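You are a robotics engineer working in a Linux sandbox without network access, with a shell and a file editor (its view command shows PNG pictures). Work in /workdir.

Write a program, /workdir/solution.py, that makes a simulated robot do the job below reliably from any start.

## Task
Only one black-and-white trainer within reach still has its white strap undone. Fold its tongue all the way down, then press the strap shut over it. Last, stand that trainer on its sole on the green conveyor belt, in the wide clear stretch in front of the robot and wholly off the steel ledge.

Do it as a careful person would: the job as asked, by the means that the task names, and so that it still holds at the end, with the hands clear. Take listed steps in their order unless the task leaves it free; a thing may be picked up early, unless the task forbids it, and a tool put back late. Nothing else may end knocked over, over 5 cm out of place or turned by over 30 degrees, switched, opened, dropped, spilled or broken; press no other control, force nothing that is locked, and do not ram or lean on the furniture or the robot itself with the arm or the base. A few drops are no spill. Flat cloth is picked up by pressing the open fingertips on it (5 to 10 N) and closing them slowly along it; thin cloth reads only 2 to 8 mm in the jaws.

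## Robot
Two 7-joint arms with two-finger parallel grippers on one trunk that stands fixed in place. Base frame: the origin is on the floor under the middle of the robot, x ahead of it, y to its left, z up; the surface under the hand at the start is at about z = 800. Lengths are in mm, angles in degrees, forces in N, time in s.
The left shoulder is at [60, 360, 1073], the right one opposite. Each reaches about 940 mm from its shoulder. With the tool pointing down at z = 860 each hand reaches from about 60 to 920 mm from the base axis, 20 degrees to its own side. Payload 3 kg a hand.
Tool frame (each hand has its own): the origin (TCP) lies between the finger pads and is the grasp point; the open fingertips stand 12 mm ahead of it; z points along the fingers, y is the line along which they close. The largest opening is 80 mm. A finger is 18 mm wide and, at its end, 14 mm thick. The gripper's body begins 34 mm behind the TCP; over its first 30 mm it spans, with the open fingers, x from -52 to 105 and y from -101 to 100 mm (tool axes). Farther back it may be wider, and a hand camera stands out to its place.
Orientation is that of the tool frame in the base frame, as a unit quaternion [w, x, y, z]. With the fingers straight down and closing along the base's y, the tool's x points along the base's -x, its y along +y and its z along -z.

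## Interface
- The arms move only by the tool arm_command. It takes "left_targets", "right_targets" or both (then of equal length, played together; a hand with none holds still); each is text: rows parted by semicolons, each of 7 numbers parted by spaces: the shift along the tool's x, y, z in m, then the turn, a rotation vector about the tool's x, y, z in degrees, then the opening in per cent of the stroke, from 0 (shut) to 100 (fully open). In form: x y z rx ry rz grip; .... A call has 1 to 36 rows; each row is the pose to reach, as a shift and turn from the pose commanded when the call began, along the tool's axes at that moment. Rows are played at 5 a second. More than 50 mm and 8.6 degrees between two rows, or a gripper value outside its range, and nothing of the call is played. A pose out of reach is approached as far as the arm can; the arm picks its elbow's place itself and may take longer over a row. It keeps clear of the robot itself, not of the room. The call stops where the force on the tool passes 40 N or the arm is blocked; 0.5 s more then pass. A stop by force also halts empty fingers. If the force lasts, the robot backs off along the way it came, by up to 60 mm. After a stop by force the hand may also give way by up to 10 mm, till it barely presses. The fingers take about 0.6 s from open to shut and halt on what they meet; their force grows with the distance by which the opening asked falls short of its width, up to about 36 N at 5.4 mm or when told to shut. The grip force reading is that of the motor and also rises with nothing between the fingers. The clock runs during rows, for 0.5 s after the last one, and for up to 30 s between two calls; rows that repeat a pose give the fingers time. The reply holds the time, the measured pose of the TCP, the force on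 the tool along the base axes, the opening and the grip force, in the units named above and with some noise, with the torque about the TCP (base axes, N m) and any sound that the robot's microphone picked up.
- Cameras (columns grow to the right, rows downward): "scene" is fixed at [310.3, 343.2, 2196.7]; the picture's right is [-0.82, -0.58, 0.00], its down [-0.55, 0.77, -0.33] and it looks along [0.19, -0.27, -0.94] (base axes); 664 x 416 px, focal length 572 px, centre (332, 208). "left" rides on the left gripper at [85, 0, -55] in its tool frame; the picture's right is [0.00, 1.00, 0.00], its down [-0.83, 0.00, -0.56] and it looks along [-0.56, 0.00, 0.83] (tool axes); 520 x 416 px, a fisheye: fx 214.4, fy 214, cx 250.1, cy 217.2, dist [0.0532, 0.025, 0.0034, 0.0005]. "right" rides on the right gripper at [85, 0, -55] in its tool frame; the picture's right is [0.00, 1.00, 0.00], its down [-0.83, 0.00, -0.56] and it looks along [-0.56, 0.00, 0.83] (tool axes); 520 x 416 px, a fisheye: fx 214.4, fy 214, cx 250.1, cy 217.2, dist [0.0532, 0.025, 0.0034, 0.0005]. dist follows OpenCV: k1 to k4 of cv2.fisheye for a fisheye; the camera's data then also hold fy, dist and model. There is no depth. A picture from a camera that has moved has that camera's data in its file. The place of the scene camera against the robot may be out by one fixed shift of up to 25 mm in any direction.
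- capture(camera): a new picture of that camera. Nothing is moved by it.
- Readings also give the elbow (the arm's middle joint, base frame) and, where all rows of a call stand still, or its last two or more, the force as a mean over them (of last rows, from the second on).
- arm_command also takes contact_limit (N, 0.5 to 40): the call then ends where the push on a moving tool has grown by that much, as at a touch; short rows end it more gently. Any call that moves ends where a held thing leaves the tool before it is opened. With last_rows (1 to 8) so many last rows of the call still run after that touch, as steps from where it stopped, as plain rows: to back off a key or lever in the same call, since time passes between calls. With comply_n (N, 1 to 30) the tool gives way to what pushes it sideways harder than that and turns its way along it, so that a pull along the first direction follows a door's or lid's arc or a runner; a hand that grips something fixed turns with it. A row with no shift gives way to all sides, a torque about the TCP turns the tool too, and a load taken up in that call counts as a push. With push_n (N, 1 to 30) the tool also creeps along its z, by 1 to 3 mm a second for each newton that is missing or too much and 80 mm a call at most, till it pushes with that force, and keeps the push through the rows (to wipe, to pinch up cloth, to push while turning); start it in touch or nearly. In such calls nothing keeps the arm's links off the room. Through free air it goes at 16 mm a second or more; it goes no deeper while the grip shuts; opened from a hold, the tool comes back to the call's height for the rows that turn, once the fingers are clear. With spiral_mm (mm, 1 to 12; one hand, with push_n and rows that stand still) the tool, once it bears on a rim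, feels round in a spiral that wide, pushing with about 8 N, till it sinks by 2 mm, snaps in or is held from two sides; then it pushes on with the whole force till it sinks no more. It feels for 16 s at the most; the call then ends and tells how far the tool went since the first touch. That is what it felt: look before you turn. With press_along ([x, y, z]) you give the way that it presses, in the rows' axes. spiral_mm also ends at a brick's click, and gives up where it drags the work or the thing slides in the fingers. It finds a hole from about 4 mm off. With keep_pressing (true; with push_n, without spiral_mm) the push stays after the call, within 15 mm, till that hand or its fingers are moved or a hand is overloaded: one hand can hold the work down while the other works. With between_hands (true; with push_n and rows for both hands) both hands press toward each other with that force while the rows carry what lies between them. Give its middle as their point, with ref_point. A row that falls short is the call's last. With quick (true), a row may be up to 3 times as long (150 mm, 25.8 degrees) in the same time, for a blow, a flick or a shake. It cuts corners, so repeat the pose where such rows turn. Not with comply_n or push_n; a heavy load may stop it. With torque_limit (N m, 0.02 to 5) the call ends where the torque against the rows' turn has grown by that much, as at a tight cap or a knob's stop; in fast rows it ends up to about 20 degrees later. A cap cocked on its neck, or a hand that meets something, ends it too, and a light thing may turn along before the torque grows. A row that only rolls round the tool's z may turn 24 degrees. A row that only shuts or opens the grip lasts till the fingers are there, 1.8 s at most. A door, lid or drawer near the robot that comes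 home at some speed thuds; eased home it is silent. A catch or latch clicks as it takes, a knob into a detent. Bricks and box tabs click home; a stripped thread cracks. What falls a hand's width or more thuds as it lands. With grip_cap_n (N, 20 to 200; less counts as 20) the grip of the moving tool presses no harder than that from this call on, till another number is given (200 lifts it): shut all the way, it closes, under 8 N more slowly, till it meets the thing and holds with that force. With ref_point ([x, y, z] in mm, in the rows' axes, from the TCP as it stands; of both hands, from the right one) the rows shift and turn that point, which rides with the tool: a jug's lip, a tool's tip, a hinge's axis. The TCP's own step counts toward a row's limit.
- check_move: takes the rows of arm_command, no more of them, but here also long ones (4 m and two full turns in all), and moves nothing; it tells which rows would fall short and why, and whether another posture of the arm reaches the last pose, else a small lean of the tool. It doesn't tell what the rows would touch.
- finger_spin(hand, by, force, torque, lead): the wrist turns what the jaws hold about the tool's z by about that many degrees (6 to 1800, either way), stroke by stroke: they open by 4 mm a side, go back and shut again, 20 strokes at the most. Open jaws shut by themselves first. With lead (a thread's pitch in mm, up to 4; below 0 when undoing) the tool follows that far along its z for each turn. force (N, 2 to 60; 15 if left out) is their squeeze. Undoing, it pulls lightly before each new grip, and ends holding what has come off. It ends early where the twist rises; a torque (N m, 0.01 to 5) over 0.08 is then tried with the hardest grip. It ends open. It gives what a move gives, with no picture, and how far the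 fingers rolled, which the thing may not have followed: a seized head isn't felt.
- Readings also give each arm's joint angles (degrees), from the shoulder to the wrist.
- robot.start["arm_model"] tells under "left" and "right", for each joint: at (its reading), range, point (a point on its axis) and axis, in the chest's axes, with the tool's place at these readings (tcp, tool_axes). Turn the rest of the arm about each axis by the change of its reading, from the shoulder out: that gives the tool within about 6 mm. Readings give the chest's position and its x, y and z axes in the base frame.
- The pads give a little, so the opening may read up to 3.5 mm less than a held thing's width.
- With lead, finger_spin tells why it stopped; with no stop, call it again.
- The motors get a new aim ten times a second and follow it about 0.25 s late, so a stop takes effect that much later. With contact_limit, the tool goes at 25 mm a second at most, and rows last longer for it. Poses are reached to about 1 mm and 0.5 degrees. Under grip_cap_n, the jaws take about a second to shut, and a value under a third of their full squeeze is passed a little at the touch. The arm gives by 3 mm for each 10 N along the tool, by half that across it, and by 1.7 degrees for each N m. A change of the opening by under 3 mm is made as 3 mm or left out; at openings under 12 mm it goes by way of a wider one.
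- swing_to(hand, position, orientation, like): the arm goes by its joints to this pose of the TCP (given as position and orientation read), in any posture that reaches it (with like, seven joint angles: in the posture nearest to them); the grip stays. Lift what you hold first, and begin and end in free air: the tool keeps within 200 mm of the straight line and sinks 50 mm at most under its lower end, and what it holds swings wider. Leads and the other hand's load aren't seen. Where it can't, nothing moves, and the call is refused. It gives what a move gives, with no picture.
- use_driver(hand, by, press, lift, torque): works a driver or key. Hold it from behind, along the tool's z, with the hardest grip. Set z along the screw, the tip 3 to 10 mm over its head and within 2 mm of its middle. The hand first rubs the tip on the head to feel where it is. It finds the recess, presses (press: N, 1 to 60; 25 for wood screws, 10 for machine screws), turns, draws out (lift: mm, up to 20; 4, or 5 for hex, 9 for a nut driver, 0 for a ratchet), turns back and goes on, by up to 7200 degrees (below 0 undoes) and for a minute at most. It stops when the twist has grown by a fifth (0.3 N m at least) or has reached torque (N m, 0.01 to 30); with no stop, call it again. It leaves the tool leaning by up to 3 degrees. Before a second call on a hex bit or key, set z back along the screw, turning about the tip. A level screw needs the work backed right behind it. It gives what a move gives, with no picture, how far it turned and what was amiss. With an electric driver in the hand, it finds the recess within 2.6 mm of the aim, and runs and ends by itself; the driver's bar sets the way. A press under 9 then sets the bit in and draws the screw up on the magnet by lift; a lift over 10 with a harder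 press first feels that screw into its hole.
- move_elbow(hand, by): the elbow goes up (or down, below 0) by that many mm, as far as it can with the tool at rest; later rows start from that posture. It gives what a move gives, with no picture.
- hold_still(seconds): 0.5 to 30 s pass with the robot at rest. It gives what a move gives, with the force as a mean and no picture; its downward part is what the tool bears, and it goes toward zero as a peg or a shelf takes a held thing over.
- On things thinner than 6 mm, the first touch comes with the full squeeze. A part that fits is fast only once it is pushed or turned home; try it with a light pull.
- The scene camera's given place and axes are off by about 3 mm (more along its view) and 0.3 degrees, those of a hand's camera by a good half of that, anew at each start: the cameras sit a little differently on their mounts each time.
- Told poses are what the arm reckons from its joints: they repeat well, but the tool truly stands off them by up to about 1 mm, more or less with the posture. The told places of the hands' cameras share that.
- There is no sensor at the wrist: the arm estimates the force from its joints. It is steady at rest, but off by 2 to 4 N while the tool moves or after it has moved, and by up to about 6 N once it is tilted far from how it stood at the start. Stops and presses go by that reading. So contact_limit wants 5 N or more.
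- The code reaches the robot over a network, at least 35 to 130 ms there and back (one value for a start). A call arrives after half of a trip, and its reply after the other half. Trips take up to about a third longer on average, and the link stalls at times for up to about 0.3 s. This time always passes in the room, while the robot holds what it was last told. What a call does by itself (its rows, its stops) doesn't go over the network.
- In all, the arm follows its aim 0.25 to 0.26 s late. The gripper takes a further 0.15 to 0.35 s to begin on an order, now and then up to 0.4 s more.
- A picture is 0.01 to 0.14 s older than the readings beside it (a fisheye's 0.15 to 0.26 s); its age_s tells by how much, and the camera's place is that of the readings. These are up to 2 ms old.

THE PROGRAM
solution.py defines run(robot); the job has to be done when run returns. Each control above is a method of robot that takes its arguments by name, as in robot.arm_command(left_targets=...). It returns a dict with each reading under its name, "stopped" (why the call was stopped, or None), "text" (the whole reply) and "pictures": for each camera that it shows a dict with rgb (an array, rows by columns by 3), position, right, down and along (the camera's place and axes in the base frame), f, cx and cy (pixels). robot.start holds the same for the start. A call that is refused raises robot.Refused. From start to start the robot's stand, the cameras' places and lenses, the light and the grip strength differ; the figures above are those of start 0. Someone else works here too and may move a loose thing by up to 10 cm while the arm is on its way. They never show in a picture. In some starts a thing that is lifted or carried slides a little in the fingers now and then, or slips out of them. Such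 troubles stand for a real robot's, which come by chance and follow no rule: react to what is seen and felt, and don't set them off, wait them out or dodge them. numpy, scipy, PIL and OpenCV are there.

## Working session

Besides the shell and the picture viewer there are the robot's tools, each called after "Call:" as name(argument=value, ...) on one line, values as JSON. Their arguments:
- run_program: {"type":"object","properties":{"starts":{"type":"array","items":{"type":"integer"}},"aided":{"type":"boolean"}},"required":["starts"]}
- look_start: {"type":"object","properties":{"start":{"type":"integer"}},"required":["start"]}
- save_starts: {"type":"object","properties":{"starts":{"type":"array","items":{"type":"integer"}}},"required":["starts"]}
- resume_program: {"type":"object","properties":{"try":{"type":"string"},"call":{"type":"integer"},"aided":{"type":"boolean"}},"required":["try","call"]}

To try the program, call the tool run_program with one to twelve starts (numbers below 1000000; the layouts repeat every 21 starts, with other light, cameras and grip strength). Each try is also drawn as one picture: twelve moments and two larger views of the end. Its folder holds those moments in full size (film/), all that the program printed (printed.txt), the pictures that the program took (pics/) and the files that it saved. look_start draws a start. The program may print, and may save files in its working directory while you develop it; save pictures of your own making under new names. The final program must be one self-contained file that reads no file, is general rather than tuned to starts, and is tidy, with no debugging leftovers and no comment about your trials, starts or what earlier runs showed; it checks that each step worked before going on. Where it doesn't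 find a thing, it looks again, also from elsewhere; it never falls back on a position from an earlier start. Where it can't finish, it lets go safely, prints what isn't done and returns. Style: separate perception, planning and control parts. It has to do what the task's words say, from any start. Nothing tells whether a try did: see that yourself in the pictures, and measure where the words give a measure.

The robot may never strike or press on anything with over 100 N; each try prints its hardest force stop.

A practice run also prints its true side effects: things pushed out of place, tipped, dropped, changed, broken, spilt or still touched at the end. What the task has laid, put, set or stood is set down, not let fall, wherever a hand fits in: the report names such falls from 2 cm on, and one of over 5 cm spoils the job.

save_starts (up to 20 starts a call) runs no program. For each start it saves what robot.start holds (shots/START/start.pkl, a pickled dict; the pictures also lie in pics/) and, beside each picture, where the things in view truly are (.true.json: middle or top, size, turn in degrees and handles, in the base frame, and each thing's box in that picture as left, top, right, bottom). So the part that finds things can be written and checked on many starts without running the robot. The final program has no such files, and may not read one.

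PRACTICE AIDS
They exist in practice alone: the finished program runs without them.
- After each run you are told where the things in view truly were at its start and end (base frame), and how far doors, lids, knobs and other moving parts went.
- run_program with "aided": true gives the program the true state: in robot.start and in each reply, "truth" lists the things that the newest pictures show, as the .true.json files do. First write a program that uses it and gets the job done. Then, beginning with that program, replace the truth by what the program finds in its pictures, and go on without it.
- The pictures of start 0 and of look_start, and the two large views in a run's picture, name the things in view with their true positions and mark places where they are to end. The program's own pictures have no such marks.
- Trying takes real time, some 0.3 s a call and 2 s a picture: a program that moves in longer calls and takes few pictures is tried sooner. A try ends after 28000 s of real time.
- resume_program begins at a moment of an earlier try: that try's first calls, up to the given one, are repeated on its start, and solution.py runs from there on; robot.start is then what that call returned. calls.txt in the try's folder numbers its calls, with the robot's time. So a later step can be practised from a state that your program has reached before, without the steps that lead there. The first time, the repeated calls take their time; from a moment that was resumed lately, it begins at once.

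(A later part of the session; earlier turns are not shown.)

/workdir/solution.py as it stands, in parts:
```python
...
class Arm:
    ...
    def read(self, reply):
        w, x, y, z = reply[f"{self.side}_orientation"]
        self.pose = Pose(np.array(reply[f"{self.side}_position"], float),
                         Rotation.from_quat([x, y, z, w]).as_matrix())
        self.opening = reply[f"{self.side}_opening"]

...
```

Call:
resume_program(try="023_start114", call=42)

```text
start 114: the program ran to its end; ended at 90 s after 0 calls; force stops 0; side effects: shoe a outer is still touched; shoe a inner is still touched; picture: runs/024_start114/film.png
truly, at the start (base frame, mm): shoe tongue middle [510.0, -11.0, 898.0], turned to 35.0 degrees (shut 0.0, open 75.0); hook-and-loop strap middle [484.0, -52.0, 891.0], turned to 60.0 degrees (shut 0.0, open 88.0); medium black-and-white left trainer middle [502.0, -8.0, 853.0], turned -115.0 degrees; conveyor belt top [850.0, 30.0, 800.0], turned -90.0 degrees; small shoe form middle [446.0, -276.0, 845.0], turned -84.0 degrees; strap end middle [492.0, -35.0, 946.0], turned to 48.0 degrees (shut 0.0, open 70.0); small shoe form middle [446.0, -276.0, 838.0], turned -84.0 degrees; small shoe form middle [446.0, -276.0, 831.0], turned -84.0 degrees; medium shoe form middle [472.0, -353.0, 849.0], turned -89.0 degrees; medium shoe form middle [478.0, 210.0, 855.0], turned -67.0 degrees; small shoe form middle [446.0, -276.0, 825.0], turned -84.0 degrees; medium shoe form middle [472.0, -353.0, 841.0], turned -89.0 degrees; medium shoe form middle [478.0, 210.0, 848.0], turned -67.0 degrees; small shoe form middle [446.0, -276.0, 818.0], turned -84.0 degrees; medium shoe form middle [472.0, -353.0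, 834.0], turned -89.0 degrees; medium shoe form middle [478.0, 210.0, 841.0], turned -67.0 degrees
truly, at the end (base frame, mm): shoe tongue middle [498.0, -4.0, 880.0], turned to -0.0 degrees (shut 0.0, open 75.0); hook-and-loop strap middle [498.0, -24.0, 885.0], turned to -0.0 degrees (shut 0.0, open 88.0); medium black-and-white left trainer middle [502.0, -7.0, 853.0], turned -115.0 degrees; conveyor belt top [850.0, 30.0, 800.0], turned -90.0 degrees; inner side of the collar middle [459.0, -17.0, 872.0], turned to -0.0 degrees (shut 0.0, open 28.0); outer side of the collar middle [483.0, 34.0, 872.0], turned to -0.0 degrees (shut 0.0, open 28.0); strap end middle [519.0, 21.0, 871.0], turned to -0.0 degrees (shut 0.0, open 70.0); medium shoe form middle [478.0, 210.0, 855.0], turned -67.0 degrees; medium shoe form middle [478.0, 210.0, 848.0], turned -67.0 degrees; medium shoe form middle [478.0, 210.0, 841.0], turned -67.0 degrees; medium shoe form middle [478.0, 210.0, 834.0], turned -67.0 degrees; medium shoe form middle [478.0, 210.0, 827.0], turned -67.0 degrees; medium shoe form middle [478.0, 210.0, 820.0], turned -67.0 degrees; small shoe form middle [459.0, 275.0, 838.0], turned -84.0 degrees; small shoe form middle [459.0, 275.0, 831.0], turned -84.0 degrees; small shoe form middle [459.0, 275.0, 825.0], turned -84.0 degrees
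truly, parts that move: shoe tongue turns from 0 (shut) to 75 (open) degrees: 35 at the start, -0 to 35 on the way, -0 at the end; hook-and-loop strap turns from 0 (shut) to 88 (open) degrees: 60 at the start, -0 to 60 on the way, -0 at the end; strap end turns from 0 (shut) to 70 (open) degrees: 48 at the start, -0 to 48 on the way, -0 at the end; inner side of the collar turns from 0 (shut) to 28 (open) degrees: -0 at the start, -0 to -0 on the way, -0 at the end; outer side of the collar turns from 0 (shut) to 28 (open) degrees: -0 at the start, -0 to -0 on the way, -0 at the end; inner side of the collar turns from 0 (shut) to 28 (open) degrees: -0 at the start, -0 to -0 on the way, -0 at the end; inner side of the collar turns from 0 (shut) to 28 (open) degrees: -0 at the start, -0 to -0 on the way, -0 at the end
{'clock': 90.1, 'stopped': None, 'left_position': [477.7, 4.6, 887.4], 'left_opening': 66.1, 'left_grasp_force': 27.2}
```

Call:
resume_program(try="023_start114", call=54)

```text
start 114: the program ran to its end; ended at 109 s after 0 calls; force stops 0; side effects: shoe a is still touched; shoe a outer is still touched; shoe a inner is still touched; picture: runs/025_start114/film.png
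truly, at the start (base frame, mm): shoe tongue middle [510.0, -11.0, 898.0], turned to 35.0 degrees (shut 0.0, open 75.0); hook-and-loop strap middle [484.0, -52.0, 891.0], turned to 60.0 degrees (shut 0.0, open 88.0); medium black-and-white left trainer middle [502.0, -8.0, 853.0], turned -115.0 degrees; conveyor belt top [850.0, 30.0, 800.0], turned -90.0 degrees; small shoe form middle [446.0, -276.0, 845.0], turned -84.0 degrees; strap end middle [492.0, -35.0, 946.0], turned to 48.0 degrees (shut 0.0, open 70.0); small shoe form middle [446.0, -276.0, 838.0], turned -84.0 degrees; small shoe form middle [446.0, -276.0, 831.0], turned -84.0 degrees; medium shoe form middle [472.0, -353.0, 849.0], turned -89.0 degrees; medium shoe form middle [478.0, 210.0, 855.0], turned -67.0 degrees; small shoe form middle [446.0, -276.0, 825.0], turned -84.0 degrees; medium shoe form middle [472.0, -353.0, 841.0], turned -89.0 degrees; medium shoe form middle [478.0, 210.0, 848.0], turned -67.0 degrees; small shoe form middle [446.0, -276.0, 818.0], turned -84.0 degrees; medium shoe form middle [472.0, -353.0, 834.0], turned -89.0 degrees; medium shoe form middle [478.0, 210.0, 841.0], turned -67.0 degrees
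truly, at the end (base frame, mm): shoe tongue middle [599.0, 28.0, 880.0], turned to -0.0 degrees (shut 0.0, open 75.0); hook-and-loop strap middle [600.0, 9.0, 885.0], turned to -0.0 degrees (shut 0.0, open 88.0); medium black-and-white left trainer middle [603.0, 26.0, 853.0], turned -107.0 degrees; conveyor belt top [850.0, 30.0, 800.0], turned -90.0 degrees; outer side of the collar middle [578.0, 64.0, 873.0], turned to -0.0 degrees (shut 0.0, open 28.0); inner side of the collar middle [562.0, 9.0, 873.0], turned to -0.0 degrees (shut 0.0, open 28.0); strap end middle [615.0, 56.0, 871.0], turned to -0.0 degrees (shut 0.0, open 70.0); medium shoe form middle [478.0, 210.0, 855.0], turned -67.0 degrees; medium shoe form middle [478.0, 210.0, 848.0], turned -67.0 degrees; medium shoe form middle [478.0, 210.0, 841.0], turned -67.0 degrees; medium shoe form middle [478.0, 210.0, 834.0], turned -67.0 degrees; medium shoe form middle [478.0, 210.0, 827.0], turned -67.0 degrees; medium shoe form middle [478.0, 210.0, 820.0], turned -67.0 degrees; outer side of the collar middle [662.0, 276.0, 874.0], turned to -0.0 degrees (shut 0.0, open 28.0); small shoe form middle [459.0, 275.0, 838.0], turned -84.0 degrees; small shoe form middle [459.0, 275.0, 831.0], turned -84.0 degrees
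truly, parts that move: shoe tongue turns from 0 (shut) to 75 (open) degrees: 35 at the start, -0 to 35 on the way, -0 at the end; hook-and-loop strap turns from 0 (shut) to 88 (open) degrees: 60 at the start, -0 to 60 on the way, -0 at the end; strap end turns from 0 (shut) to 70 (open) degrees: 48 at the start, -0 to 48 on the way, -0 at the end; outer side of the collar turns from 0 (shut) to 28 (open) degrees: -0 at the start, -0 to -0 on the way, -0 at the end; inner side of the collar turns from 0 (shut) to 28 (open) degrees: -0 at the start, -0 to -0 on the way, -0 at the end; outer side of the collar turns from 0 (shut) to 28 (open) degrees: -0 at the start, -0 to -0 on the way, -0 at the end; strap end turns from 0 (shut) to 70 (open) degrees: -0 at the start, -0 to -0 on the way, -0 at the end; outer side of the collar turns from 0 (shut) to 28 (open) degrees: -0 at the start, -0 to -0 on the way, -0 at the end
{'clock': 109.3, 'stopped': "stopped in row 7 (left hand): the force on the tool changed by as much as was asked; the commanded pose now lies on the row's line, as far along as the tool got", 'left_position': [576.9, 33.8, 868.3], 'left_opening': 73.2, 'left_grasp_force': 28.2}
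```

```bash
cd /workdir; cp dev/final_v1.py solution.py; md5sum solution.py
```

```text
afb2cf70b57616212c3fb399baac819e  solution.py
```

```bash
cd /workdir; python - <<'E'
import ast,re,collections
src=open('solution.py').read(); t=ast.parse(src)
names=set()
for n in ast.walk(t):
    if isinstance(n,(ast.FunctionDef,ast.ClassDef)): names.add(n.name)
    if isinstance(n,ast.Name) and isinstance(n.ctx,ast.Store): names.add(n.id)
    if isinstance(n,ast.alias): names.add(n.asname or n.name)
print('used once:',[n for n in names if len(re.findall(r'\b'+re.escape(n)+r'\b',src))<2])
print([l for l in src.splitlines() if '#' in l and '----' not in l])
E
sed -n '/^OPEN, SHUT/,/^class Stuck/p' solution.py; ls -a /workdir
```

```text
used once: ['run']
['SURFACE = 800.0  # height of the ledge and the belt', "# The trainer's shape: outlines (u, v, z) of its light and dark patches, with the tongue and the strap shut", "STRAP_KNEE_SHARE = 0.8  # the strap's end unbends by this share of the strap's own angle", 'TONGUE_UP, STRAP_UP = 35.0, 60.0  # angles of an undone trainer', '    foot: int = 1  # 1 for a left trainer, -1 for a right one', '# Perception', 'CLOSE_MATCH, FAR_MATCH, GLIMPSE_MATCH = 0.78, 0.7, 0.55  # least matches from right above, afar and aside', 'MIN_CONTRAST = 0.6  # keeps plain surfaces from correlating with the drawing', 'FINGER_SLOPE = 0.23  # a hand camera sees its own fingers below this slope', "LENS_RADIUS = 250  # px, of a fisheye's image circle", 'PAD_ANGLE, PAD_DISTANCE = 0.39, 95.0  # where a hand camera sees the shut finger pads (radians down, mm)', '        self.tone = np.sqrt(self.rgb[..., 0].astype(np.float32))  # in red, pink is light and the belt dark', '    for operation, cells in ((cv2.MORPH_OPEN, 3), (cv2.MORPH_CLOSE, 11)):  # drop specks, bridge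 lamp reflections', '# Planning', 'DOWN = np.diag([-1.0, 1.0, -1.0])  # fingers straight down, closing along y', 'FINGERTIP = 12.0  # ahead of the TCP', 'ARM_LENGTH = 700.0  # from the shoulder to the wrist, with the elbow still well bent', 'WRIST_BACK, WRIST_UP = 88.0, 210.0  # from the TCP, with the fingers down', 'GRIP_U, GRIP_Z = -26.0, 72.0  # over the centre of mass and just behind the strap, where the jaws fit', 'CLOSE_HEIGHT, WIDE_HEIGHT = 230.0, 390.0  # of the TCP over the surface, for pictures', '# Control', 'STRAP_UNDONE = 20.0  # a strap seen above this angle is undone', 'FLAT, NEARLY_FLAT = 2.5, 9.0  # seen angles: a flap above the first is pressed again, above the second it has failed', 'STRAP_TOPS = (85.0, 97.0)  # heights at which a fingertip meets a strap that is shut', 'AMPLE_MARGIN, LEAST_MARGIN = 100.0, 65.0  # of bare belt around the trainer', 'NUDGES = (0.0, 2.5, 5.0)  # how far each further stroke is shifted along the trainer', 'APPROACHES, CARRIES = 6, 16  # at most', '    # Looking', '    # Acting', "        if 4 < missing < 14:  # one finger has met the trainer's flank: shutting the jaws centres it", '    # The steps']
OPEN, SHUT = 100.0, 0.0
MAX_ROWS, MAX_ROW_TURN = 36, 7.5
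STRAP_UNDONE = 20.0  # a strap seen above this angle is undone
FLAT, NEARLY_FLAT = 2.5, 9.0  # seen angles: a flap above the first is pressed again, above the second it has failed
STRAP_TOPS = (85.0, 97.0)  # heights at which a fingertip meets a strap that is shut
AMPLE_MARGIN, LEAST_MARGIN = 100.0, 65.0  # of bare belt around the trainer
NUDGES = (0.0, 2.5, 5.0)  # how far each further stroke is shifted along the trainer
APPROACHES, CARRIES = 6, 16  # at most


class Stuck(Exception):
.
..
dev
pics
runs
shots
solution.py
start0
tmp
```

Call:
run_program(starts=[2100,3151,4242,5007,6304,7777,12345,21006,54321,98765,420003,876543])

```text
start 2100: the program ran to its end; ended at 98 s after 48 calls; force stops 0; side effects: none; picture: runs/026_start2100/film.png
truly, at the start (base frame, mm): shoe tongue middle [510.0, 39.0, 898.0], turned to 35.0 degrees (shut 0.0, open 75.0); hook-and-loop strap middle [484.0, -2.0, 891.0], turned to 60.0 degrees (shut 0.0, open 88.0); medium black-and-white left trainer middle [502.0, 42.0, 853.0], turned -115.0 degrees; conveyor belt top [850.0, 80.0, 800.0], turned -90.0 degrees; hook-and-loop strap middle [713.0, -320.0, 887.0], turned to -0.0 degrees (shut 0.0, open 88.0); medium shoe form middle [478.0, 260.0, 855.0], turned -67.0 degrees; inner side of the collar middle [672.0, -325.0, 874.0], turned to -0.0 degrees (shut 0.0, open 28.0); outer side of the collar middle [692.0, -234.0, 872.0], turned to -0.0 degrees (shut 0.0, open 28.0); shoe tongue middle [712.0, -340.0, 882.0], turned to -0.0 degrees (shut 0.0, open 75.0); medium shoe form middle [478.0, 260.0, 848.0], turned -67.0 degrees; shoe tongue middle [721.0, -206.0, 880.0], turned to -0.0 degrees (shut 0.0, open 75.0); hook-and-loop strap middle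 [729.0, -188.0, 885.0], turned to -0.0 degrees (shut 0.0, open 88.0); medium shoe form middle [478.0, 260.0, 841.0], turned -67.0 degrees; strap end middle [729.0, -237.0, 871.0], turned to -0.0 degrees (shut 0.0, open 70.0); large shoe form middle [457.0, 409.0, 883.0], turned -86.0 degrees; inner side of the collar middle [691.0, -178.0, 872.0], turned to -0.0 degrees (shut 0.0, open 28.0)
truly, at the end (base frame, mm): shoe tongue middle [803.0, 124.0, 880.0], turned to -0.0 degrees (shut 0.0, open 75.0); hook-and-loop strap middle [810.0, 106.0, 885.0], turned to -0.0 degrees (shut 0.0, open 88.0); medium black-and-white left trainer middle [808.0, 124.0, 853.0], turned -90.0 degrees; conveyor belt top [850.0, 80.0, 800.0], turned -90.0 degrees; medium shoe form middle [460.0, 475.0, 891.0], turned -89.0 degrees; medium shoe form middle [461.0, 475.0, 884.0], turned -89.0 degrees; large shoe form middle [450.0, 585.0, 898.0], turned -74.0 degrees; medium shoe form middle [461.0, 475.0, 876.0], turned -89.0 degrees; large shoe form middle [457.0, 409.0, 883.0], turned -86.0 degrees; large shoe form middle [450.0, 585.0, 890.0], turned -74.0 degrees; medium shoe form middle [461.0, 475.0, 869.0], turned -89.0 degrees; large shoe form middle [457.0, 409.0, 875.0], turned -86.0 degrees; large shoe form middle [481.0, -397.0, 883.0], turned -94.0 degrees; large shoe form middle [450.0, 585.0, 883.0], turned -74.0 degrees; large shoe form middle [481.0, -397.0, 875.0], turned -94.0 degrees; large shoe form middle [457.0, 409.0, 867.0], turned -86.0 degrees
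truly, parts that move: shoe tongue turns from 0 (shut) to 75 (open) degrees: 35 at the start, 35 to 35 on the way, 35 at the end; hook-and-loop strap turns from 0 (shut) to 88 (open) degrees: 60 at the start, 60 to 60 on the way, 60 at the end; hook-and-loop strap turns from 0 (shut) to 88 (open) degrees: -0 at the start, -0 to -0 on the way, -0 at the end; inner side of the collar turns from 0 (shut) to 28 (open) degrees: -0 at the start, -0 to -0 on the way, -0 at the end; outer side of the collar turns from 0 (shut) to 28 (open) degrees: -0 at the start, -0 to -0 on the way, -0 at the end; shoe tongue turns from 0 (shut) to 75 (open) degrees: -0 at the start, -0 to -0 on the way, -0 at the end; shoe tongue turns from 0 (shut) to 75 (open) degrees: -0 at the start, -0 to -0 on the way, -0 at the end; hook-and-loop strap turns from 0 (shut) to 88 (open) degrees: -0 at the start, -0 to -0 on the way, -0 at the end
Done: the trainer stands fastened on the belt.

start 3151: the program ran to its end; ended at 126 s after 69 calls; force stops 0; side effects: none; picture: runs/026_start3151/film.png
truly, at the start (base frame, mm): shoe tongue middle [510.0, 89.0, 898.0], turned to 35.0 degrees (shut 0.0, open 75.0); hook-and-loop strap middle [484.0, 48.0, 891.0], turned to 60.0 degrees (shut 0.0, open 88.0); medium black-and-white left trainer middle [502.0, 92.0, 853.0], turned -115.0 degrees; conveyor belt top [850.0, 130.0, 800.0], turned -90.0 degrees; outer side of the collar middle [662.0, 376.0, 874.0], turned to -0.0 degrees (shut 0.0, open 28.0); strap end middle [492.0, 65.0, 946.0], turned to 48.0 degrees (shut 0.0, open 70.0); shoe tongue middle [691.0, 407.0, 882.0], turned to -0.0 degrees (shut 0.0, open 75.0); strap end middle [701.0, 376.0, 873.0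], turned to -0.0 degrees (shut 0.0, open 70.0); hook-and-loop strap middle [697.0, 426.0, 887.0], turned to -0.0 degrees (shut 0.0, open 88.0); medium shoe form middle [478.0, 310.0, 855.0], turned -67.0 degrees; inner side of the collar middle [657.0, 434.0, 874.0], turned to -0.0 degrees (shut 0.0, open 28.0); medium shoe form middle [478.0, 310.0, 848.0], turned -67.0 degrees; medium shoe form middle [478.0, 310.0, 841.0], turned -67.0 degrees; inner side of the collar middle [649.0, 464.0, 874.0], turned to -0.0 degrees (shut 0.0, open 28.0); medium shoe form middle [478.0, 310.0, 834.0], turned -67.0 degrees; hook-and-loop strap middle [687.0, 480.0, 887.0], turned to -0.0 degrees (shut 0.0, open 88.0)
truly, at the end (base frame, mm): shoe tongue middle [803.0, 184.0, 880.0], turned to -0.0 degrees (shut 0.0, open 75.0); hook-and-loop strap middle [810.0, 166.0, 885.0], turned to -0.0 degrees (shut 0.0, open 88.0); medium black-and-white left trainer middle [807.0, 183.0, 853.0], turned -90.0 degrees; conveyor belt top [850.0, 130.0, 800.0], turned -90.0 degrees; medium shoe form middle [460.0, 525.0, 891.0], turned -89.0 degrees; large shoe form middle [457.0, 459.0, 883.0], turned -86.0 degrees; medium shoe form middle [461.0, 525.0, 884.0], turned -89.0 degrees; large shoe form middle [457.0, 459.0, 875.0], turned -86.0 degrees; medium shoe form middle [461.0, 525.0, 876.0], turned -89.0 degrees; large shoe form middle [457.0, 459.0, 867.0], turned -86.0 degrees; medium shoe form middle [461.0, 525.0, 869.0], turned -89.0 degrees; large shoe form middle [457.0, 459.0, 860.0], turned -86.0 degrees; medium shoe form middle [461.0, 525.0, 862.0], turned -89.0 degrees; large shoe form middle [450.0, 635.0, 898.0], turned -74.0 degrees; large shoe form middle [457.0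, 459.0, 852.0], turned -86.0 degrees; large shoe form middle [450.0, 635.0, 890.0], turned -74.0 degrees
truly, parts that move: shoe tongue turns from 0 (shut) to 75 (open) degrees: 35 at the start, 35 to 35 on the way, 35 at the end; hook-and-loop strap turns from 0 (shut) to 88 (open) degrees: 60 at the start, 60 to 60 on the way, 60 at the end; outer side of the collar turns from 0 (shut) to 28 (open) degrees: -0 at the start, -0 to -0 on the way, -0 at the end; strap end turns from 0 (shut) to 70 (open) degrees: 48 at the start, 48 to 48 on the way, 48 at the end; shoe tongue turns from 0 (shut) to 75 (open) degrees: -0 at the start, -0 to -0 on the way, -0 at the end; strap end turns from 0 (shut) to 70 (open) degrees: -0 at the start, -0 to -0 on the way, -0 at the end; hook-and-loop strap turns from 0 (shut) to 88 (open) degrees: -0 at the start, -0 to -0 on the way, -0 at the end; inner side of the collar turns from 0 (shut) to 28 (open) degrees: -0 at the start, -0 to -0 on the way, -0 at the end
Done: the trainer stands fastened on the belt.

start 4242: the program ran to its end; ended at 97 s after 48 calls; force stops 0; side effects: none; picture: runs/026_start4242/film.png
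truly, at the start (base frame, mm): shoe tongue middle [510.0, 39.0, 898.0], turned to 35.0 degrees (shut 0.0, open 75.0); hook-and-loop strap middle [484.0, -2.0, 891.0], turned to 60.0 degrees (shut 0.0, open 88.0); medium black-and-white left trainer middle [502.0, 42.0, 853.0], turned -115.0 degrees; conveyor belt top [850.0, 80.0, 800.0], turned -90.0 degrees; medium shoe form middle [478.0, 260.0, 855.0], turned -67.0 degrees; medium shoe form middle [478.0, 260.0, 848.0], turned -67.0 degrees; medium shoe form middle [478.0, 260.0, 841.0], turned -67.0 degrees; strap end middle [492.0, 15.0, 946.0], turned to 48.0 degrees (shut 0.0, open 70.0); medium shoe form middle [478.0, 260.0, 834.0], turned -67.0 degrees; outer side of the collar middle [482.0, 83.0, 872.0], turned to -0.0 degrees (shut 0.0, open 28.0); medium shoe form middle [478.0, 260.0, 827.0], turned -67.0 degrees; medium shoe form middle [478.0, 260.0, 820.0], turned -67.0 degrees; small shoe form middle [459.0, 325.0, 838.0], turned -84.0 degrees; large shoe form middle [457.0, 408.0, 883.0], turned -86.0 degrees; small shoe form middle [459.0, 325.0, 831.0], turned -84.0 degrees; large shoe form middle [457.0, 408.0, 875.0], turned -86.0 degrees
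truly, at the end (base frame, mm): shoe tongue middle [805.0, 124.0, 880.0], turned to -0.0 degrees (shut 0.0, open 75.0); hook-and-loop strap middle [812.0, 107.0, 885.0], turned to -0.0 degrees (shut 0.0, open 88.0); medium black-and-white left trainer middle [809.0, 124.0, 853.0], turned -89.0 degrees; conveyor belt top [850.0, 80.0, 800.0], turned -90.0 degrees; medium shoe form middle [461.0, 475.0, 891.0], turned -89.0 degrees; medium shoe form middle [461.0, 475.0, 884.0], turned -89.0 degrees; large shoe form middle [450.0, 585.0, 898.0], turned -74.0 degrees; medium shoe form middle [461.0, 475.0, 876.0], turned -89.0 degrees; large shoe form middle [457.0, 408.0, 883.0], turned -86.0 degrees; large shoe form middle [450.0, 585.0, 890.0], turned -74.0 degrees; medium shoe form middle [461.0, 475.0, 869.0], turned -89.0 degrees; large shoe form middle [457.0, 408.0, 875.0], turned -86.0 degrees; large shoe form middle [481.0, -397.0, 883.0], turned -94.0 degrees; large shoe form middle [450.0, 585.0, 883.0], turned -74.0 degrees; large shoe form middle [457.0, 408.0, 867.0], turned -86.0 degrees; large shoe form middle [450.0, 585.0, 875.0], turned -74.0 degrees
truly, parts that move: shoe tongue turns from 0 (shut) to 75 (open) degrees: 35 at the start, -0 to 35 on the way, -0 at the end; hook-and-loop strap turns from 0 (shut) to 88 (open) degrees: 60 at the start, -0 to 60 on the way, -0 at the end; strap end turns from 0 (shut) to 70 (open) degrees: 48 at the start, -0 to 48 on the way, -0 at the end; outer side of the collar turns from 0 (shut) to 28 (open) degrees: -0 at the start, -0 to -0 on the way, -0 at the end; inner side of the collar turns from 0 (shut) to 28 (open) degrees: -0 at the start, -0 to -0 on the way, -0 at the end; hook-and-loop strap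 turns from 0 (shut) to 88 (open) degrees: 60 at the start, 60 to 60 on the way, 60 at the end; inner side of the collar turns from 0 (shut) to 28 (open) degrees: -0 at the start, -0 to -0 on the way, -0 at the end; inner side of the collar turns from 0 (shut) to 28 (open) degrees: -0 at the start, -0 to -0 on the way, -0 at the end
Done: the trainer stands fastened on the belt.

start 5007: the program ran to its end; ended at 107 s after 51 calls; force stops 0; side effects: none; picture: runs/026_start5007/film.png
truly, at the start (base frame, mm): shoe tongue middle [510.0, -11.0, 898.0], turned to 35.0 degrees (shut 0.0, open 75.0); hook-and-loop strap middle [484.0, -52.0, 891.0], turned to 60.0 degrees (shut 0.0, open 88.0); medium black-and-white left trainer middle [502.0, -8.0, 853.0], turned -115.0 degrees; conveyor belt top [850.0, 30.0, 800.0], turned -90.0 degrees; inner side of the collar middle [672.0, -375.0, 874.0], turned to -0.0 degrees (shut 0.0, open 28.0); hook-and-loop strap middle [712.0, -371.0, 887.0], turned to -0.0 degrees (shut 0.0, open 88.0); outer side of the collar middle [692.0, -285.0, 872.0], turned to -0.0 degrees (shut 0.0, open 28.0); shoe tongue middle [712.0, -390.0, 882.0], turned to -0.0 degrees (shut 0.0, open 75.0); shoe tongue middle [721.0, -256.0, 880.0], turned to -0.0 degrees (shut 0.0, open 75.0); outer side of the collar middle [693.0, -429.0, 874.0], turned to -0.0 degrees (shut 0.0, open 28.0); inner side of the collar middle [691.0, -228.0, 872.0], turned to -0.0 degrees (shut 0.0, open 28.0); strap end middle [729.0, -288.0, 871.0], turned to -0.0 degrees (shut 0.0, open 70.0); hook-and-loop strap middle [729.0, -238.0, 885.0], turned to -0.0 degrees (shut 0.0, open 88.0); large shoe form middle [481.0, -447.0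, 883.0], turned -94.0 degrees; strap end middle [731.0, -417.0, 873.0], turned to -0.0 degrees (shut 0.0, open 70.0); large shoe form middle [481.0, -447.0, 875.0], turned -94.0 degrees
truly, at the end (base frame, mm): shoe tongue middle [802.0, 96.0, 880.0], turned to -0.0 degrees (shut 0.0, open 75.0); hook-and-loop strap middle [810.0, 78.0, 885.0], turned to -0.0 degrees (shut 0.0, open 88.0); medium black-and-white left trainer middle [807.0, 95.0, 853.0], turned -90.0 degrees; conveyor belt top [850.0, 30.0, 800.0], turned -90.0 degrees; large shoe form middle [450.0, 535.0, 898.0], turned -74.0 degrees; large shoe form middle [450.0, 535.0, 890.0], turned -74.0 degrees; medium shoe form middle [461.0, 425.0, 891.0], turned -89.0 degrees; large shoe form middle [450.0, 535.0, 883.0], turned -74.0 degrees; medium shoe form middle [461.0, 425.0, 884.0], turned -89.0 degrees; large shoe form middle [481.0, -447.0, 883.0], turned -94.0 degrees; large shoe form middle [450.0, 535.0, 875.0], turned -74.0 degrees; medium shoe form middle [461.0, 425.0, 876.0], turned -89.0 degrees; large shoe form middle [481.0, -447.0, 875.0], turned -94.0 degrees; medium shoe form middle [461.0, 425.0, 869.0], turned -89.0 degrees; large shoe form middle [450.0, 535.0, 867.0], turned -74.0 degrees; large shoe form middle [481.0, -447.0, 867.0], turned -94.0 degrees
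truly, parts that move: shoe tongue turns from 0 (shut) to 75 (open) degrees: 35 at the start, 35 to 35 on the way, 35 at the end; hook-and-loop strap turns from 0 (shut) to 88 (open) degrees: 60 at the start, 60 to 60 on the way, 60 at the end; inner side of the collar turns from 0 (shut) to 28 (open) degrees: -0 at the start, -0 to -0 on the way, -0 at the end; hook-and-loop strap turns from 0 (shut) to 88 (open) degrees: -0 at the start, -0 to -0 on the way, -0 at the end; outer side of the collar turns from 0 (shut) to 28 (open) degrees: -0 at the start, -0 to -0 on the way, -0 at the end; shoe tongue turns from 0 (shut) to 75 (open) degrees: -0 at the start, -0 to -0 on the way, -0 at the end; shoe tongue turns from 0 (shut) to 75 (open) degrees: -0 at the start, -0 to -0 on the way, -0 at the end; outer side of the collar turns from 0 (shut) to 28 (open) degrees: -0 at the start, -0 to -0 on the way, -0 at the end
Done: the trainer stands fastened on the belt.

start 6304: the program ran to its end; ended at 132 s after 69 calls; force stops 0; side effects: none; picture: runs/026_start6304/film.png
truly, at the start (base frame, mm): shoe tongue middle [510.0, 89.0, 898.0], turned to 35.0 degrees (shut 0.0, open 75.0); hook-and-loop strap middle [484.0, 48.0, 891.0], turned to 60.0 degrees (shut 0.0, open 88.0); medium black-and-white left trainer middle [502.0, 92.0, 853.0], turned -115.0 degrees; conveyor belt top [850.0, 130.0, 800.0], turned -90.0 degrees; strap end middle [492.0, 65.0, 946.0], turned to 48.0 degrees (shut 0.0, open 70.0); outer side of the collar middle [662.0, 376.0, 874.0], turned to -0.0 degrees (shut 0.0, open 28.0); shoe tongue middle [691.0, 407.0, 882.0], turned to -0.0 degrees (shut 0.0, open 75.0); inner side of the collar middle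 [657.0, 434.0, 874.0], turned to -0.0 degrees (shut 0.0, open 28.0); strap end middle [701.0, 376.0, 873.0], turned to -0.0 degrees (shut 0.0, open 70.0); hook-and-loop strap middle [697.0, 426.0, 887.0], turned to -0.0 degrees (shut 0.0, open 88.0); inner side of the collar middle [458.0, 81.0, 872.0], turned to -0.0 degrees (shut 0.0, open 28.0); medium shoe form middle [478.0, 310.0, 855.0], turned -67.0 degrees; inner side of the collar middle [649.0, 464.0, 874.0], turned to -0.0 degrees (shut 0.0, open 28.0); medium shoe form middle [478.0, 310.0, 848.0], turned -67.0 degrees; small shoe form middle [446.0, -176.0, 845.0], turned -84.0 degrees; small shoe form middle [446.0, -176.0, 838.0], turned -84.0 degrees
truly, at the end (base frame, mm): shoe tongue middle [804.0, 192.0, 880.0], turned to -0.0 degrees (shut 0.0, open 75.0); hook-and-loop strap middle [811.0, 174.0, 885.0], turned to -0.0 degrees (shut 0.0, open 88.0); medium black-and-white left trainer middle [808.0, 191.0, 853.0], turned -90.0 degrees; conveyor belt top [850.0, 130.0, 800.0], turned -90.0 degrees; large shoe form middle [457.0, 459.0, 883.0], turned -86.0 degrees; large shoe form middle [481.0, -347.0, 883.0], turned -94.0 degrees; large shoe form middle [481.0, -347.0, 875.0], turned -94.0 degrees; large shoe form middle [481.0, -347.0, 867.0], turned -94.0 degrees; large shoe form middle [481.0, -347.0, 860.0], turned -94.0 degrees; small shoe form middle [459.0, 375.0, 838.0], turned -84.0 degrees; large shoe form middle [481.0, -347.0, 852.0], turned -94.0 degrees; carton flap middle [418.0, -769.0, 984.0], turned to 38.0 degrees (shut -90.0, open 38.0); open carton middle [418.0, -640.0, 875.0], turned -90.0 degrees; small shoe form middle [459.0, 375.0, 831.0], turned -84.0 degrees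; large shoe form middle [481.0, -347.0, 844.0], turned -94.0 degrees; medium shoe form middle [478.0, 310.0, 855.0], turned -67.0 degrees
truly, parts that move: shoe tongue turns from 0 (shut) to 75 (open) degrees: 35 at the start, 35 to 35 on the way, 35 at the end; hook-and-loop strap turns from 0 (shut) to 88 (open) degrees: 60 at the start, 60 to 60 on the way, 60 at the end; strap end turns from 0 (shut) to 70 (open) degrees: 48 at the start, 48 to 48 on the way, 48 at the end; outer side of the collar turns from 0 (shut) to 28 (open) degrees: -0 at the start, -0 to -0 on the way, -0 at the end; shoe tongue turns from 0 (shut) to 75 (open) degrees: -0 at the start, -0 to -0 on the way, -0 at the end; inner side of the collar turns from 0 (shut) to 28 (open) degrees: -0 at the start, -0 to -0 on the way, -0 at the end; strap end turns from 0 (shut) to 70 (open) degrees: -0 at the start, -0 to -0 on the way, -0 at the end; hook-and-loop strap turns from 0 (shut) to 88 (open) degrees: -0 at the start, -0 to -0 on the way, -0 at the end
Done: the trainer stands fastened on the belt.

start 7777: the program ran to its end; ended at 106 s after 51 calls; force stops 0; side effects: none; picture: runs/026_start7777/film.png
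truly, at the start (base frame, mm): shoe tongue middle [510.0, -11.0, 898.0], turned to 35.0 degrees (shut 0.0, open 75.0); hook-and-loop strap middle [484.0, -52.0, 891.0], turned to 60.0 degrees (shut 0.0, open 88.0); medium black-and-white left trainer middle [502.0, -8.0, 853.0], turned -115.0 degrees; conveyor belt top [850.0, 30.0, 800.0], turned -90.0 degrees; outer side of the collar middle [662.0, 276.0, 874.0], turned to -0.0 degrees (shut 0.0, open 28.0); shoe tongue middle [691.0, 307.0, 882.0], turned to -0.0 degrees (shut 0.0, open 75.0); inner side of the collar middle [657.0, 334.0, 874.0], turned to -0.0 degrees (shut 0.0, open 28.0); hook-and-loop strap middle [698.0, 326.0, 887.0], turned to -0.0 degrees (shut 0.0, open 88.0); inner side of the collar middle [649.0, 364.0, 874.0], turned to -0.0 degrees (shut 0.0, open 28.0); strap end middle [701.0, 276.0, 873.0], turned to -0.0 degrees (shut 0.0, open 70.0); outer side of the collar middle [692.0, -285.0, 872.0], turned to -0.0 degrees (shut 0.0, open 28.0); hook-and-loop strap middle [687.0, 380.0, 887.0], turned to -0.0 degrees (shut 0.0, open 88.0); inner side of the collar middle [672.0, -375.0, 874.0], turned to -0.0 degrees (shut 0.0, open 28.0); inner side of the collar middle [691.0, -228.0, 872.0], turned to -0.0 degrees (shut 0.0, open 28.0); shoe tongue middle [721.0, -256.0, 880.0], turned to -0.0 degrees (shut 0.0, open 75.0); shoe tongue middle [677.0, 397.0, 882.0], turned to -0.0 degrees (shut 0.0, open 75.0)
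truly, at the end (base frame, mm): shoe tongue middle [793.0, 95.0, 880.0], turned to -0.0 degrees (shut 0.0, open 75.0); hook-and-loop strap middle [801.0, 78.0, 885.0], turned to -0.0 degrees (shut 0.0, open 88.0); medium black-and-white left trainer middle [798.0, 95.0, 853.0], turned -89.0 degrees; conveyor belt top [850.0, 30.0, 800.0], turned -90.0 degrees; large shoe form middle [450.0, 535.0, 898.0], turned -74.0 degrees; large shoe form middle [450.0, 535.0, 890.0], turned -74.0 degrees; medium shoe form middle [461.0, 425.0, 891.0], turned -89.0 degrees; large shoe form middle [450.0, 535.0, 883.0], turned -74.0 degrees; medium shoe form middle [461.0, 425.0, 884.0], turned -89.0 degrees; large shoe form middle [481.0, -447.0, 883.0], turned -94.0 degrees; large shoe form middle [450.0, 535.0, 875.0], turned -74.0 degrees; medium shoe form middle [461.0, 425.0, 876.0], turned -89.0 degrees; large shoe form middle [481.0, -447.0, 875.0], turned -94.0 degrees; large shoe form middle [450.0, 535.0, 867.0], turned -74.0 degrees; medium shoe form middle [461.0, 425.0, 869.0], turned -89.0 degrees; large shoe form middle [481.0, -447.0, 867.0], turned -94.0 degrees
truly, parts that move: shoe tongue turns from 0 (shut) to 75 (open) degrees: 35 at the start, 35 to 35 on the way, 35 at the end; hook-and-loop strap turns from 0 (shut) to 88 (open) degrees: 60 at the start, 60 to 60 on the way, 60 at the end; outer side of the collar turns from 0 (shut) to 28 (open) degrees: -0 at the start, -0 to -0 on the way, -0 at the end; shoe tongue turns from 0 (shut) to 75 (open) degrees: -0 at the start, -0 to -0 on the way, -0 at the end; inner side of the collar turns from 0 (shut) to 28 (open) degrees: -0 at the start, -0 to -0 on the way, -0 at the end; hook-and-loop strap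 turns from 0 (shut) to 88 (open) degrees: -0 at the start, -0 to -0 on the way, -0 at the end; inner side of the collar turns from 0 (shut) to 28 (open) degrees: -0 at the start, -0 to -0 on the way, -0 at the end; strap end turns from 0 (shut) to 70 (open) degrees: -0 at the start, -0 to 48 on the way, -0 at the end
Done: the trainer stands fastened on the belt.

start 12345: the program ran to its end; ended at 104 s after 51 calls; force stops 0; side effects: none; picture: runs/026_start12345/film.png
truly, at the start (base frame, mm): shoe tongue middle [510.0, -11.0, 898.0], turned to 35.0 degrees (shut 0.0, open 75.0); hook-and-loop strap middle [484.0, -52.0, 891.0], turned to 60.0 degrees (shut 0.0, open 88.0); medium black-and-white left trainer middle [502.0, -8.0, 853.0], turned -115.0 degrees; conveyor belt top [850.0, 30.0, 800.0], turned -90.0 degrees; strap end middle [492.0, -35.0, 946.0], turned to 48.0 degrees (shut 0.0, open 70.0); hook-and-loop strap middle [698.0, 326.0, 887.0], turned to -0.0 degrees (shut 0.0, open 88.0); shoe tongue middle [691.0, 307.0, 882.0], turned to -0.0 degrees (shut 0.0, open 75.0); outer side of the collar middle [662.0, 276.0, 874.0], turned to -0.0 degrees (shut 0.0, open 28.0); inner side of the collar middle [657.0, 334.0, 874.0], turned to -0.0 degrees (shut 0.0, open 28.0); inner side of the collar middle [649.0, 364.0, 874.0], turned to -0.0 degrees (shut 0.0, open 28.0); hook-and-loop strap middle [687.0, 380.0, 887.0], turned to -0.0 degrees (shut 0.0, open 88.0); strap end middle [701.0, 276.0, 873.0], turned to -0.0 degrees (shut 0.0, open 70.0); shoe tongue middle [677.0, 397.0, 882.0], turned to -0.0 degrees (shut 0.0, open 75.0); outer side of the collar middle [642.0, 422.0, 874.0], turned to -0.0 degrees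 (shut 0.0, open 28.0); large shoe form middle [457.0, 358.0, 883.0], turned -86.0 degrees; strap end middle [681.0, 429.0, 873.0], turned to -0.0 degrees (shut 0.0, open 70.0)
truly, at the end (base frame, mm): shoe tongue middle [799.0, 96.0, 880.0], turned to -0.0 degrees (shut 0.0, open 75.0); hook-and-loop strap middle [807.0, 78.0, 885.0], turned to -0.0 degrees (shut 0.0, open 88.0); medium black-and-white left trainer middle [804.0, 96.0, 853.0], turned -89.0 degrees; conveyor belt top [850.0, 30.0, 800.0], turned -90.0 degrees; large shoe form middle [450.0, 535.0, 898.0], turned -74.0 degrees; large shoe form middle [450.0, 535.0, 890.0], turned -74.0 degrees; medium shoe form middle [461.0, 425.0, 891.0], turned -89.0 degrees; large shoe form middle [450.0, 535.0, 883.0], turned -74.0 degrees; large shoe form middle [481.0, -447.0, 883.0], turned -94.0 degrees; medium shoe form middle [461.0, 425.0, 884.0], turned -89.0 degrees; large shoe form middle [450.0, 535.0, 875.0], turned -74.0 degrees; large shoe form middle [481.0, -447.0, 875.0], turned -94.0 degrees; medium shoe form middle [461.0, 425.0, 876.0], turned -89.0 degrees; large shoe form middle [450.0, 535.0, 867.0], turned -74.0 degrees; medium shoe form middle [461.0, 425.0, 869.0], turned -89.0 degrees; large shoe form middle [481.0, -447.0, 867.0], turned -94.0 degrees
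truly, parts that move: shoe tongue turns from 0 (shut) to 75 (open) degrees: 35 at the start, 35 to 35 on the way, 35 at the end; hook-and-loop strap turns from 0 (shut) to 88 (open) degrees: 60 at the start, 60 to 60 on the way, 60 at the end; strap end turns from 0 (shut) to 70 (open) degrees: 48 at the start, 48 to 48 on the way, 48 at the end; hook-and-loop strap turns from 0 (shut) to 88 (open) degrees: -0 at the start, -0 to -0 on the way, -0 at the end; shoe tongue turns from 0 (shut) to 75 (open) degrees: -0 at the start, -0 to -0 on the way, -0 at the end; outer side of the collar turns from 0 (shut) to 28 (open) degrees: -0 at the start, -0 to -0 on the way, -0 at the end; inner side of the collar turns from 0 (shut) to 28 (open) degrees: -0 at the start, -0 to -0 on the way, -0 at the end; inner side of the collar turns from 0 (shut) to 28 (open) degrees: -0 at the start, -0 to -0 on the way, -0 at the end
Done: the trainer stands fastened on the belt.

start 21006: the program ran to its end; ended at 98 s after 48 calls; force stops 0; side effects: none; picture: runs/026_start21006/film.png
truly, at the start (base frame, mm): shoe tongue middle [510.0, 89.0, 898.0], turned to 35.0 degrees (shut 0.0, open 75.0); hook-and-loop strap middle [484.0, 48.0, 891.0], turned to 60.0 degrees (shut 0.0, open 88.0); medium black-and-white left trainer middle [502.0, 92.0, 853.0], turned -115.0 degrees; conveyor belt top [850.0, 130.0, 800.0], turned -90.0 degrees; small shoe form middle [446.0, -176.0, 845.0], turned -84.0 degrees; medium shoe form middle [472.0, -253.0, 849.0], turned -89.0 degrees; small shoe form middle [446.0, -176.0, 838.0], turned -84.0 degrees; medium shoe form middle [478.0, 310.0, 855.0], turned -67.0 degrees; strap end middle [492.0, 65.0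, 946.0], turned to 48.0 degrees (shut 0.0, open 70.0); outer side of the collar middle [662.0, 376.0, 874.0], turned to -0.0 degrees (shut 0.0, open 28.0); medium shoe form middle [472.0, -253.0, 841.0], turned -89.0 degrees; small shoe form middle [446.0, -176.0, 831.0], turned -84.0 degrees; large shoe form middle [481.0, -347.0, 883.0], turned -94.0 degrees; medium shoe form middle [478.0, 310.0, 848.0], turned -67.0 degrees; medium shoe form middle [472.0, -253.0, 834.0], turned -89.0 degrees; small shoe form middle [446.0, -176.0, 825.0], turned -84.0 degrees
truly, at the end (base frame, mm): shoe tongue middle [805.0, 187.0, 880.0], turned to -0.0 degrees (shut 0.0, open 75.0); hook-and-loop strap middle [812.0, 170.0, 885.0], turned to -0.0 degrees (shut 0.0, open 88.0); medium black-and-white left trainer middle [809.0, 187.0, 853.0], turned -89.0 degrees; conveyor belt top [850.0, 130.0, 800.0], turned -90.0 degrees; medium shoe form middle [461.0, 525.0, 891.0], turned -89.0 degrees; large shoe form middle [457.0, 458.0, 883.0], turned -86.0 degrees; medium shoe form middle [461.0, 525.0, 884.0], turned -89.0 degrees; large shoe form middle [457.0, 458.0, 875.0], turned -86.0 degrees; medium shoe form middle [461.0, 525.0, 876.0], turned -89.0 degrees; large shoe form middle [457.0, 458.0, 867.0], turned -86.0 degrees; medium shoe form middle [461.0, 525.0, 869.0], turned -89.0 degrees; large shoe form middle [457.0, 458.0, 860.0], turned -86.0 degrees; large shoe form middle [450.0, 635.0, 898.0], turned -74.0 degrees; large shoe form middle [457.0, 458.0, 852.0], turned -86.0 degrees; large shoe form middle [450.0, 635.0, 890.0], turned -74.0 degrees; large shoe form middle [481.0, -347.0, 883.0], turned -94.0 degrees
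truly, parts that move: shoe tongue turns from 0 (shut) to 75 (open) degrees: 35 at the start, -0 to 35 on the way, -0 at the end; hook-and-loop strap turns from 0 (shut) to 88 (open) degrees: 60 at the start, -0 to 60 on the way, -0 at the end; strap end turns from 0 (shut) to 70 (open) degrees: 48 at the start, -0 to 48 on the way, -0 at the end; outer side of the collar turns from 0 (shut) to 28 (open) degrees: -0 at the start, -0 to -0 on the way, -0 at the end; inner side of the collar turns from 0 (shut) to 28 (open) degrees: -0 at the start, -0 to -0 on the way, -0 at the end; outer side of the collar turns from 0 (shut) to 28 (open) degrees: -0 at the start, -0 to -0 on the way, -0 at the end; inner side of the collar turns from 0 (shut) to 28 (open) degrees: -0 at the start, -0 to -0 on the way, -0 at the end; outer side of the collar turns from 0 (shut) to 28 (open) degrees: -0 at the start, -0 to -0 on the way, -0 at the end
Done: the trainer stands fastened on the belt.

start 54321: the program ran to its end; ended at 105 s after 51 calls; force stops 0; side effects: none; picture: runs/026_start54321/film.png
truly, at the start (base frame, mm): shoe tongue middle [510.0, -11.0, 898.0], turned to 35.0 degrees (shut 0.0, open 75.0); hook-and-loop strap middle [484.0, -52.0, 891.0], turned to 60.0 degrees (shut 0.0, open 88.0); medium black-and-white left trainer middle [502.0, -8.0, 853.0], turned -115.0 degrees; conveyor belt top [850.0, 30.0, 800.0], turned -90.0 degrees; strap end middle [492.0, -35.0, 946.0], turned to 48.0 degrees (shut 0.0, open 70.0); large shoe form middle [457.0, 358.0, 883.0], turned -86.0 degrees; outer side of the collar middle [662.0, 276.0, 874.0], turned to -0.0 degrees (shut 0.0, open 28.0); medium shoe form middle [478.0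, 210.0, 855.0], turned -67.0 degrees; large shoe form middle [457.0, 358.0, 875.0], turned -86.0 degrees; inner side of the collar middle [657.0, 334.0, 874.0], turned to -0.0 degrees (shut 0.0, open 28.0); medium shoe form middle [478.0, 210.0, 848.0], turned -67.0 degrees; large shoe form middle [457.0, 358.0, 867.0], turned -86.0 degrees; shoe tongue middle [691.0, 307.0, 882.0], turned to -0.0 degrees (shut 0.0, open 75.0); inner side of the collar middle [649.0, 364.0, 874.0], turned to -0.0 degrees (shut 0.0, open 28.0); hook-and-loop strap middle [698.0, 326.0, 887.0], turned to -0.0 degrees (shut 0.0, open 88.0); medium shoe form middle [478.0, 210.0, 841.0], turned -67.0 degrees
truly, at the end (base frame, mm): shoe tongue middle [798.0, 95.0, 880.0], turned to -0.0 degrees (shut 0.0, open 75.0); hook-and-loop strap middle [805.0, 77.0, 885.0], turned to -0.0 degrees (shut 0.0, open 88.0); medium black-and-white left trainer middle [803.0, 94.0, 853.0], turned -90.0 degrees; conveyor belt top [850.0, 30.0, 800.0], turned -90.0 degrees; large shoe form middle [450.0, 535.0, 898.0], turned -74.0 degrees; large shoe form middle [450.0, 535.0, 890.0], turned -74.0 degrees; medium shoe form middle [461.0, 425.0, 891.0], turned -89.0 degrees; large shoe form middle [450.0, 535.0, 883.0], turned -74.0 degrees; large shoe form middle [481.0, -447.0, 883.0], turned -94.0 degrees; medium shoe form middle [461.0, 425.0, 884.0], turned -89.0 degrees; large shoe form middle [450.0, 535.0, 875.0], turned -74.0 degrees; large shoe form middle [481.0, -447.0, 875.0], turned -94.0 degrees; medium shoe form middle [461.0, 425.0, 876.0], turned -89.0 degrees; large shoe form middle [450.0, 535.0, 867.0], turned -74.0 degrees; large shoe form middle [481.0, -447.0, 867.0], turned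 -94.0 degrees; large shoe form middle [457.0, 358.0, 883.0], turned -86.0 degrees
truly, parts that move: shoe tongue turns from 0 (shut) to 75 (open) degrees: 35 at the start, 35 to 35 on the way, 35 at the end; hook-and-loop strap turns from 0 (shut) to 88 (open) degrees: 60 at the start, 60 to 60 on the way, 60 at the end; strap end turns from 0 (shut) to 70 (open) degrees: 48 at the start, -0 to 48 on the way, -0 at the end; outer side of the collar turns from 0 (shut) to 28 (open) degrees: -0 at the start, -0 to -0 on the way, -0 at the end; inner side of the collar turns from 0 (shut) to 28 (open) degrees: -0 at the start, -0 to -0 on the way, -0 at the end; shoe tongue turns from 0 (shut) to 75 (open) degrees: -0 at the start, -0 to -0 on the way, -0 at the end; inner side of the collar turns from 0 (shut) to 28 (open) degrees: -0 at the start, -0 to -0 on the way, -0 at the end; hook-and-loop strap turns from 0 (shut) to 88 (open) degrees: -0 at the start, -0 to -0 on the way, -0 at the end
Done: the trainer stands fastened on the belt.

start 98765: the program ran to its end; ended at 105 s after 51 calls; force stops 0; side effects: none; picture: runs/026_start98765/film.png
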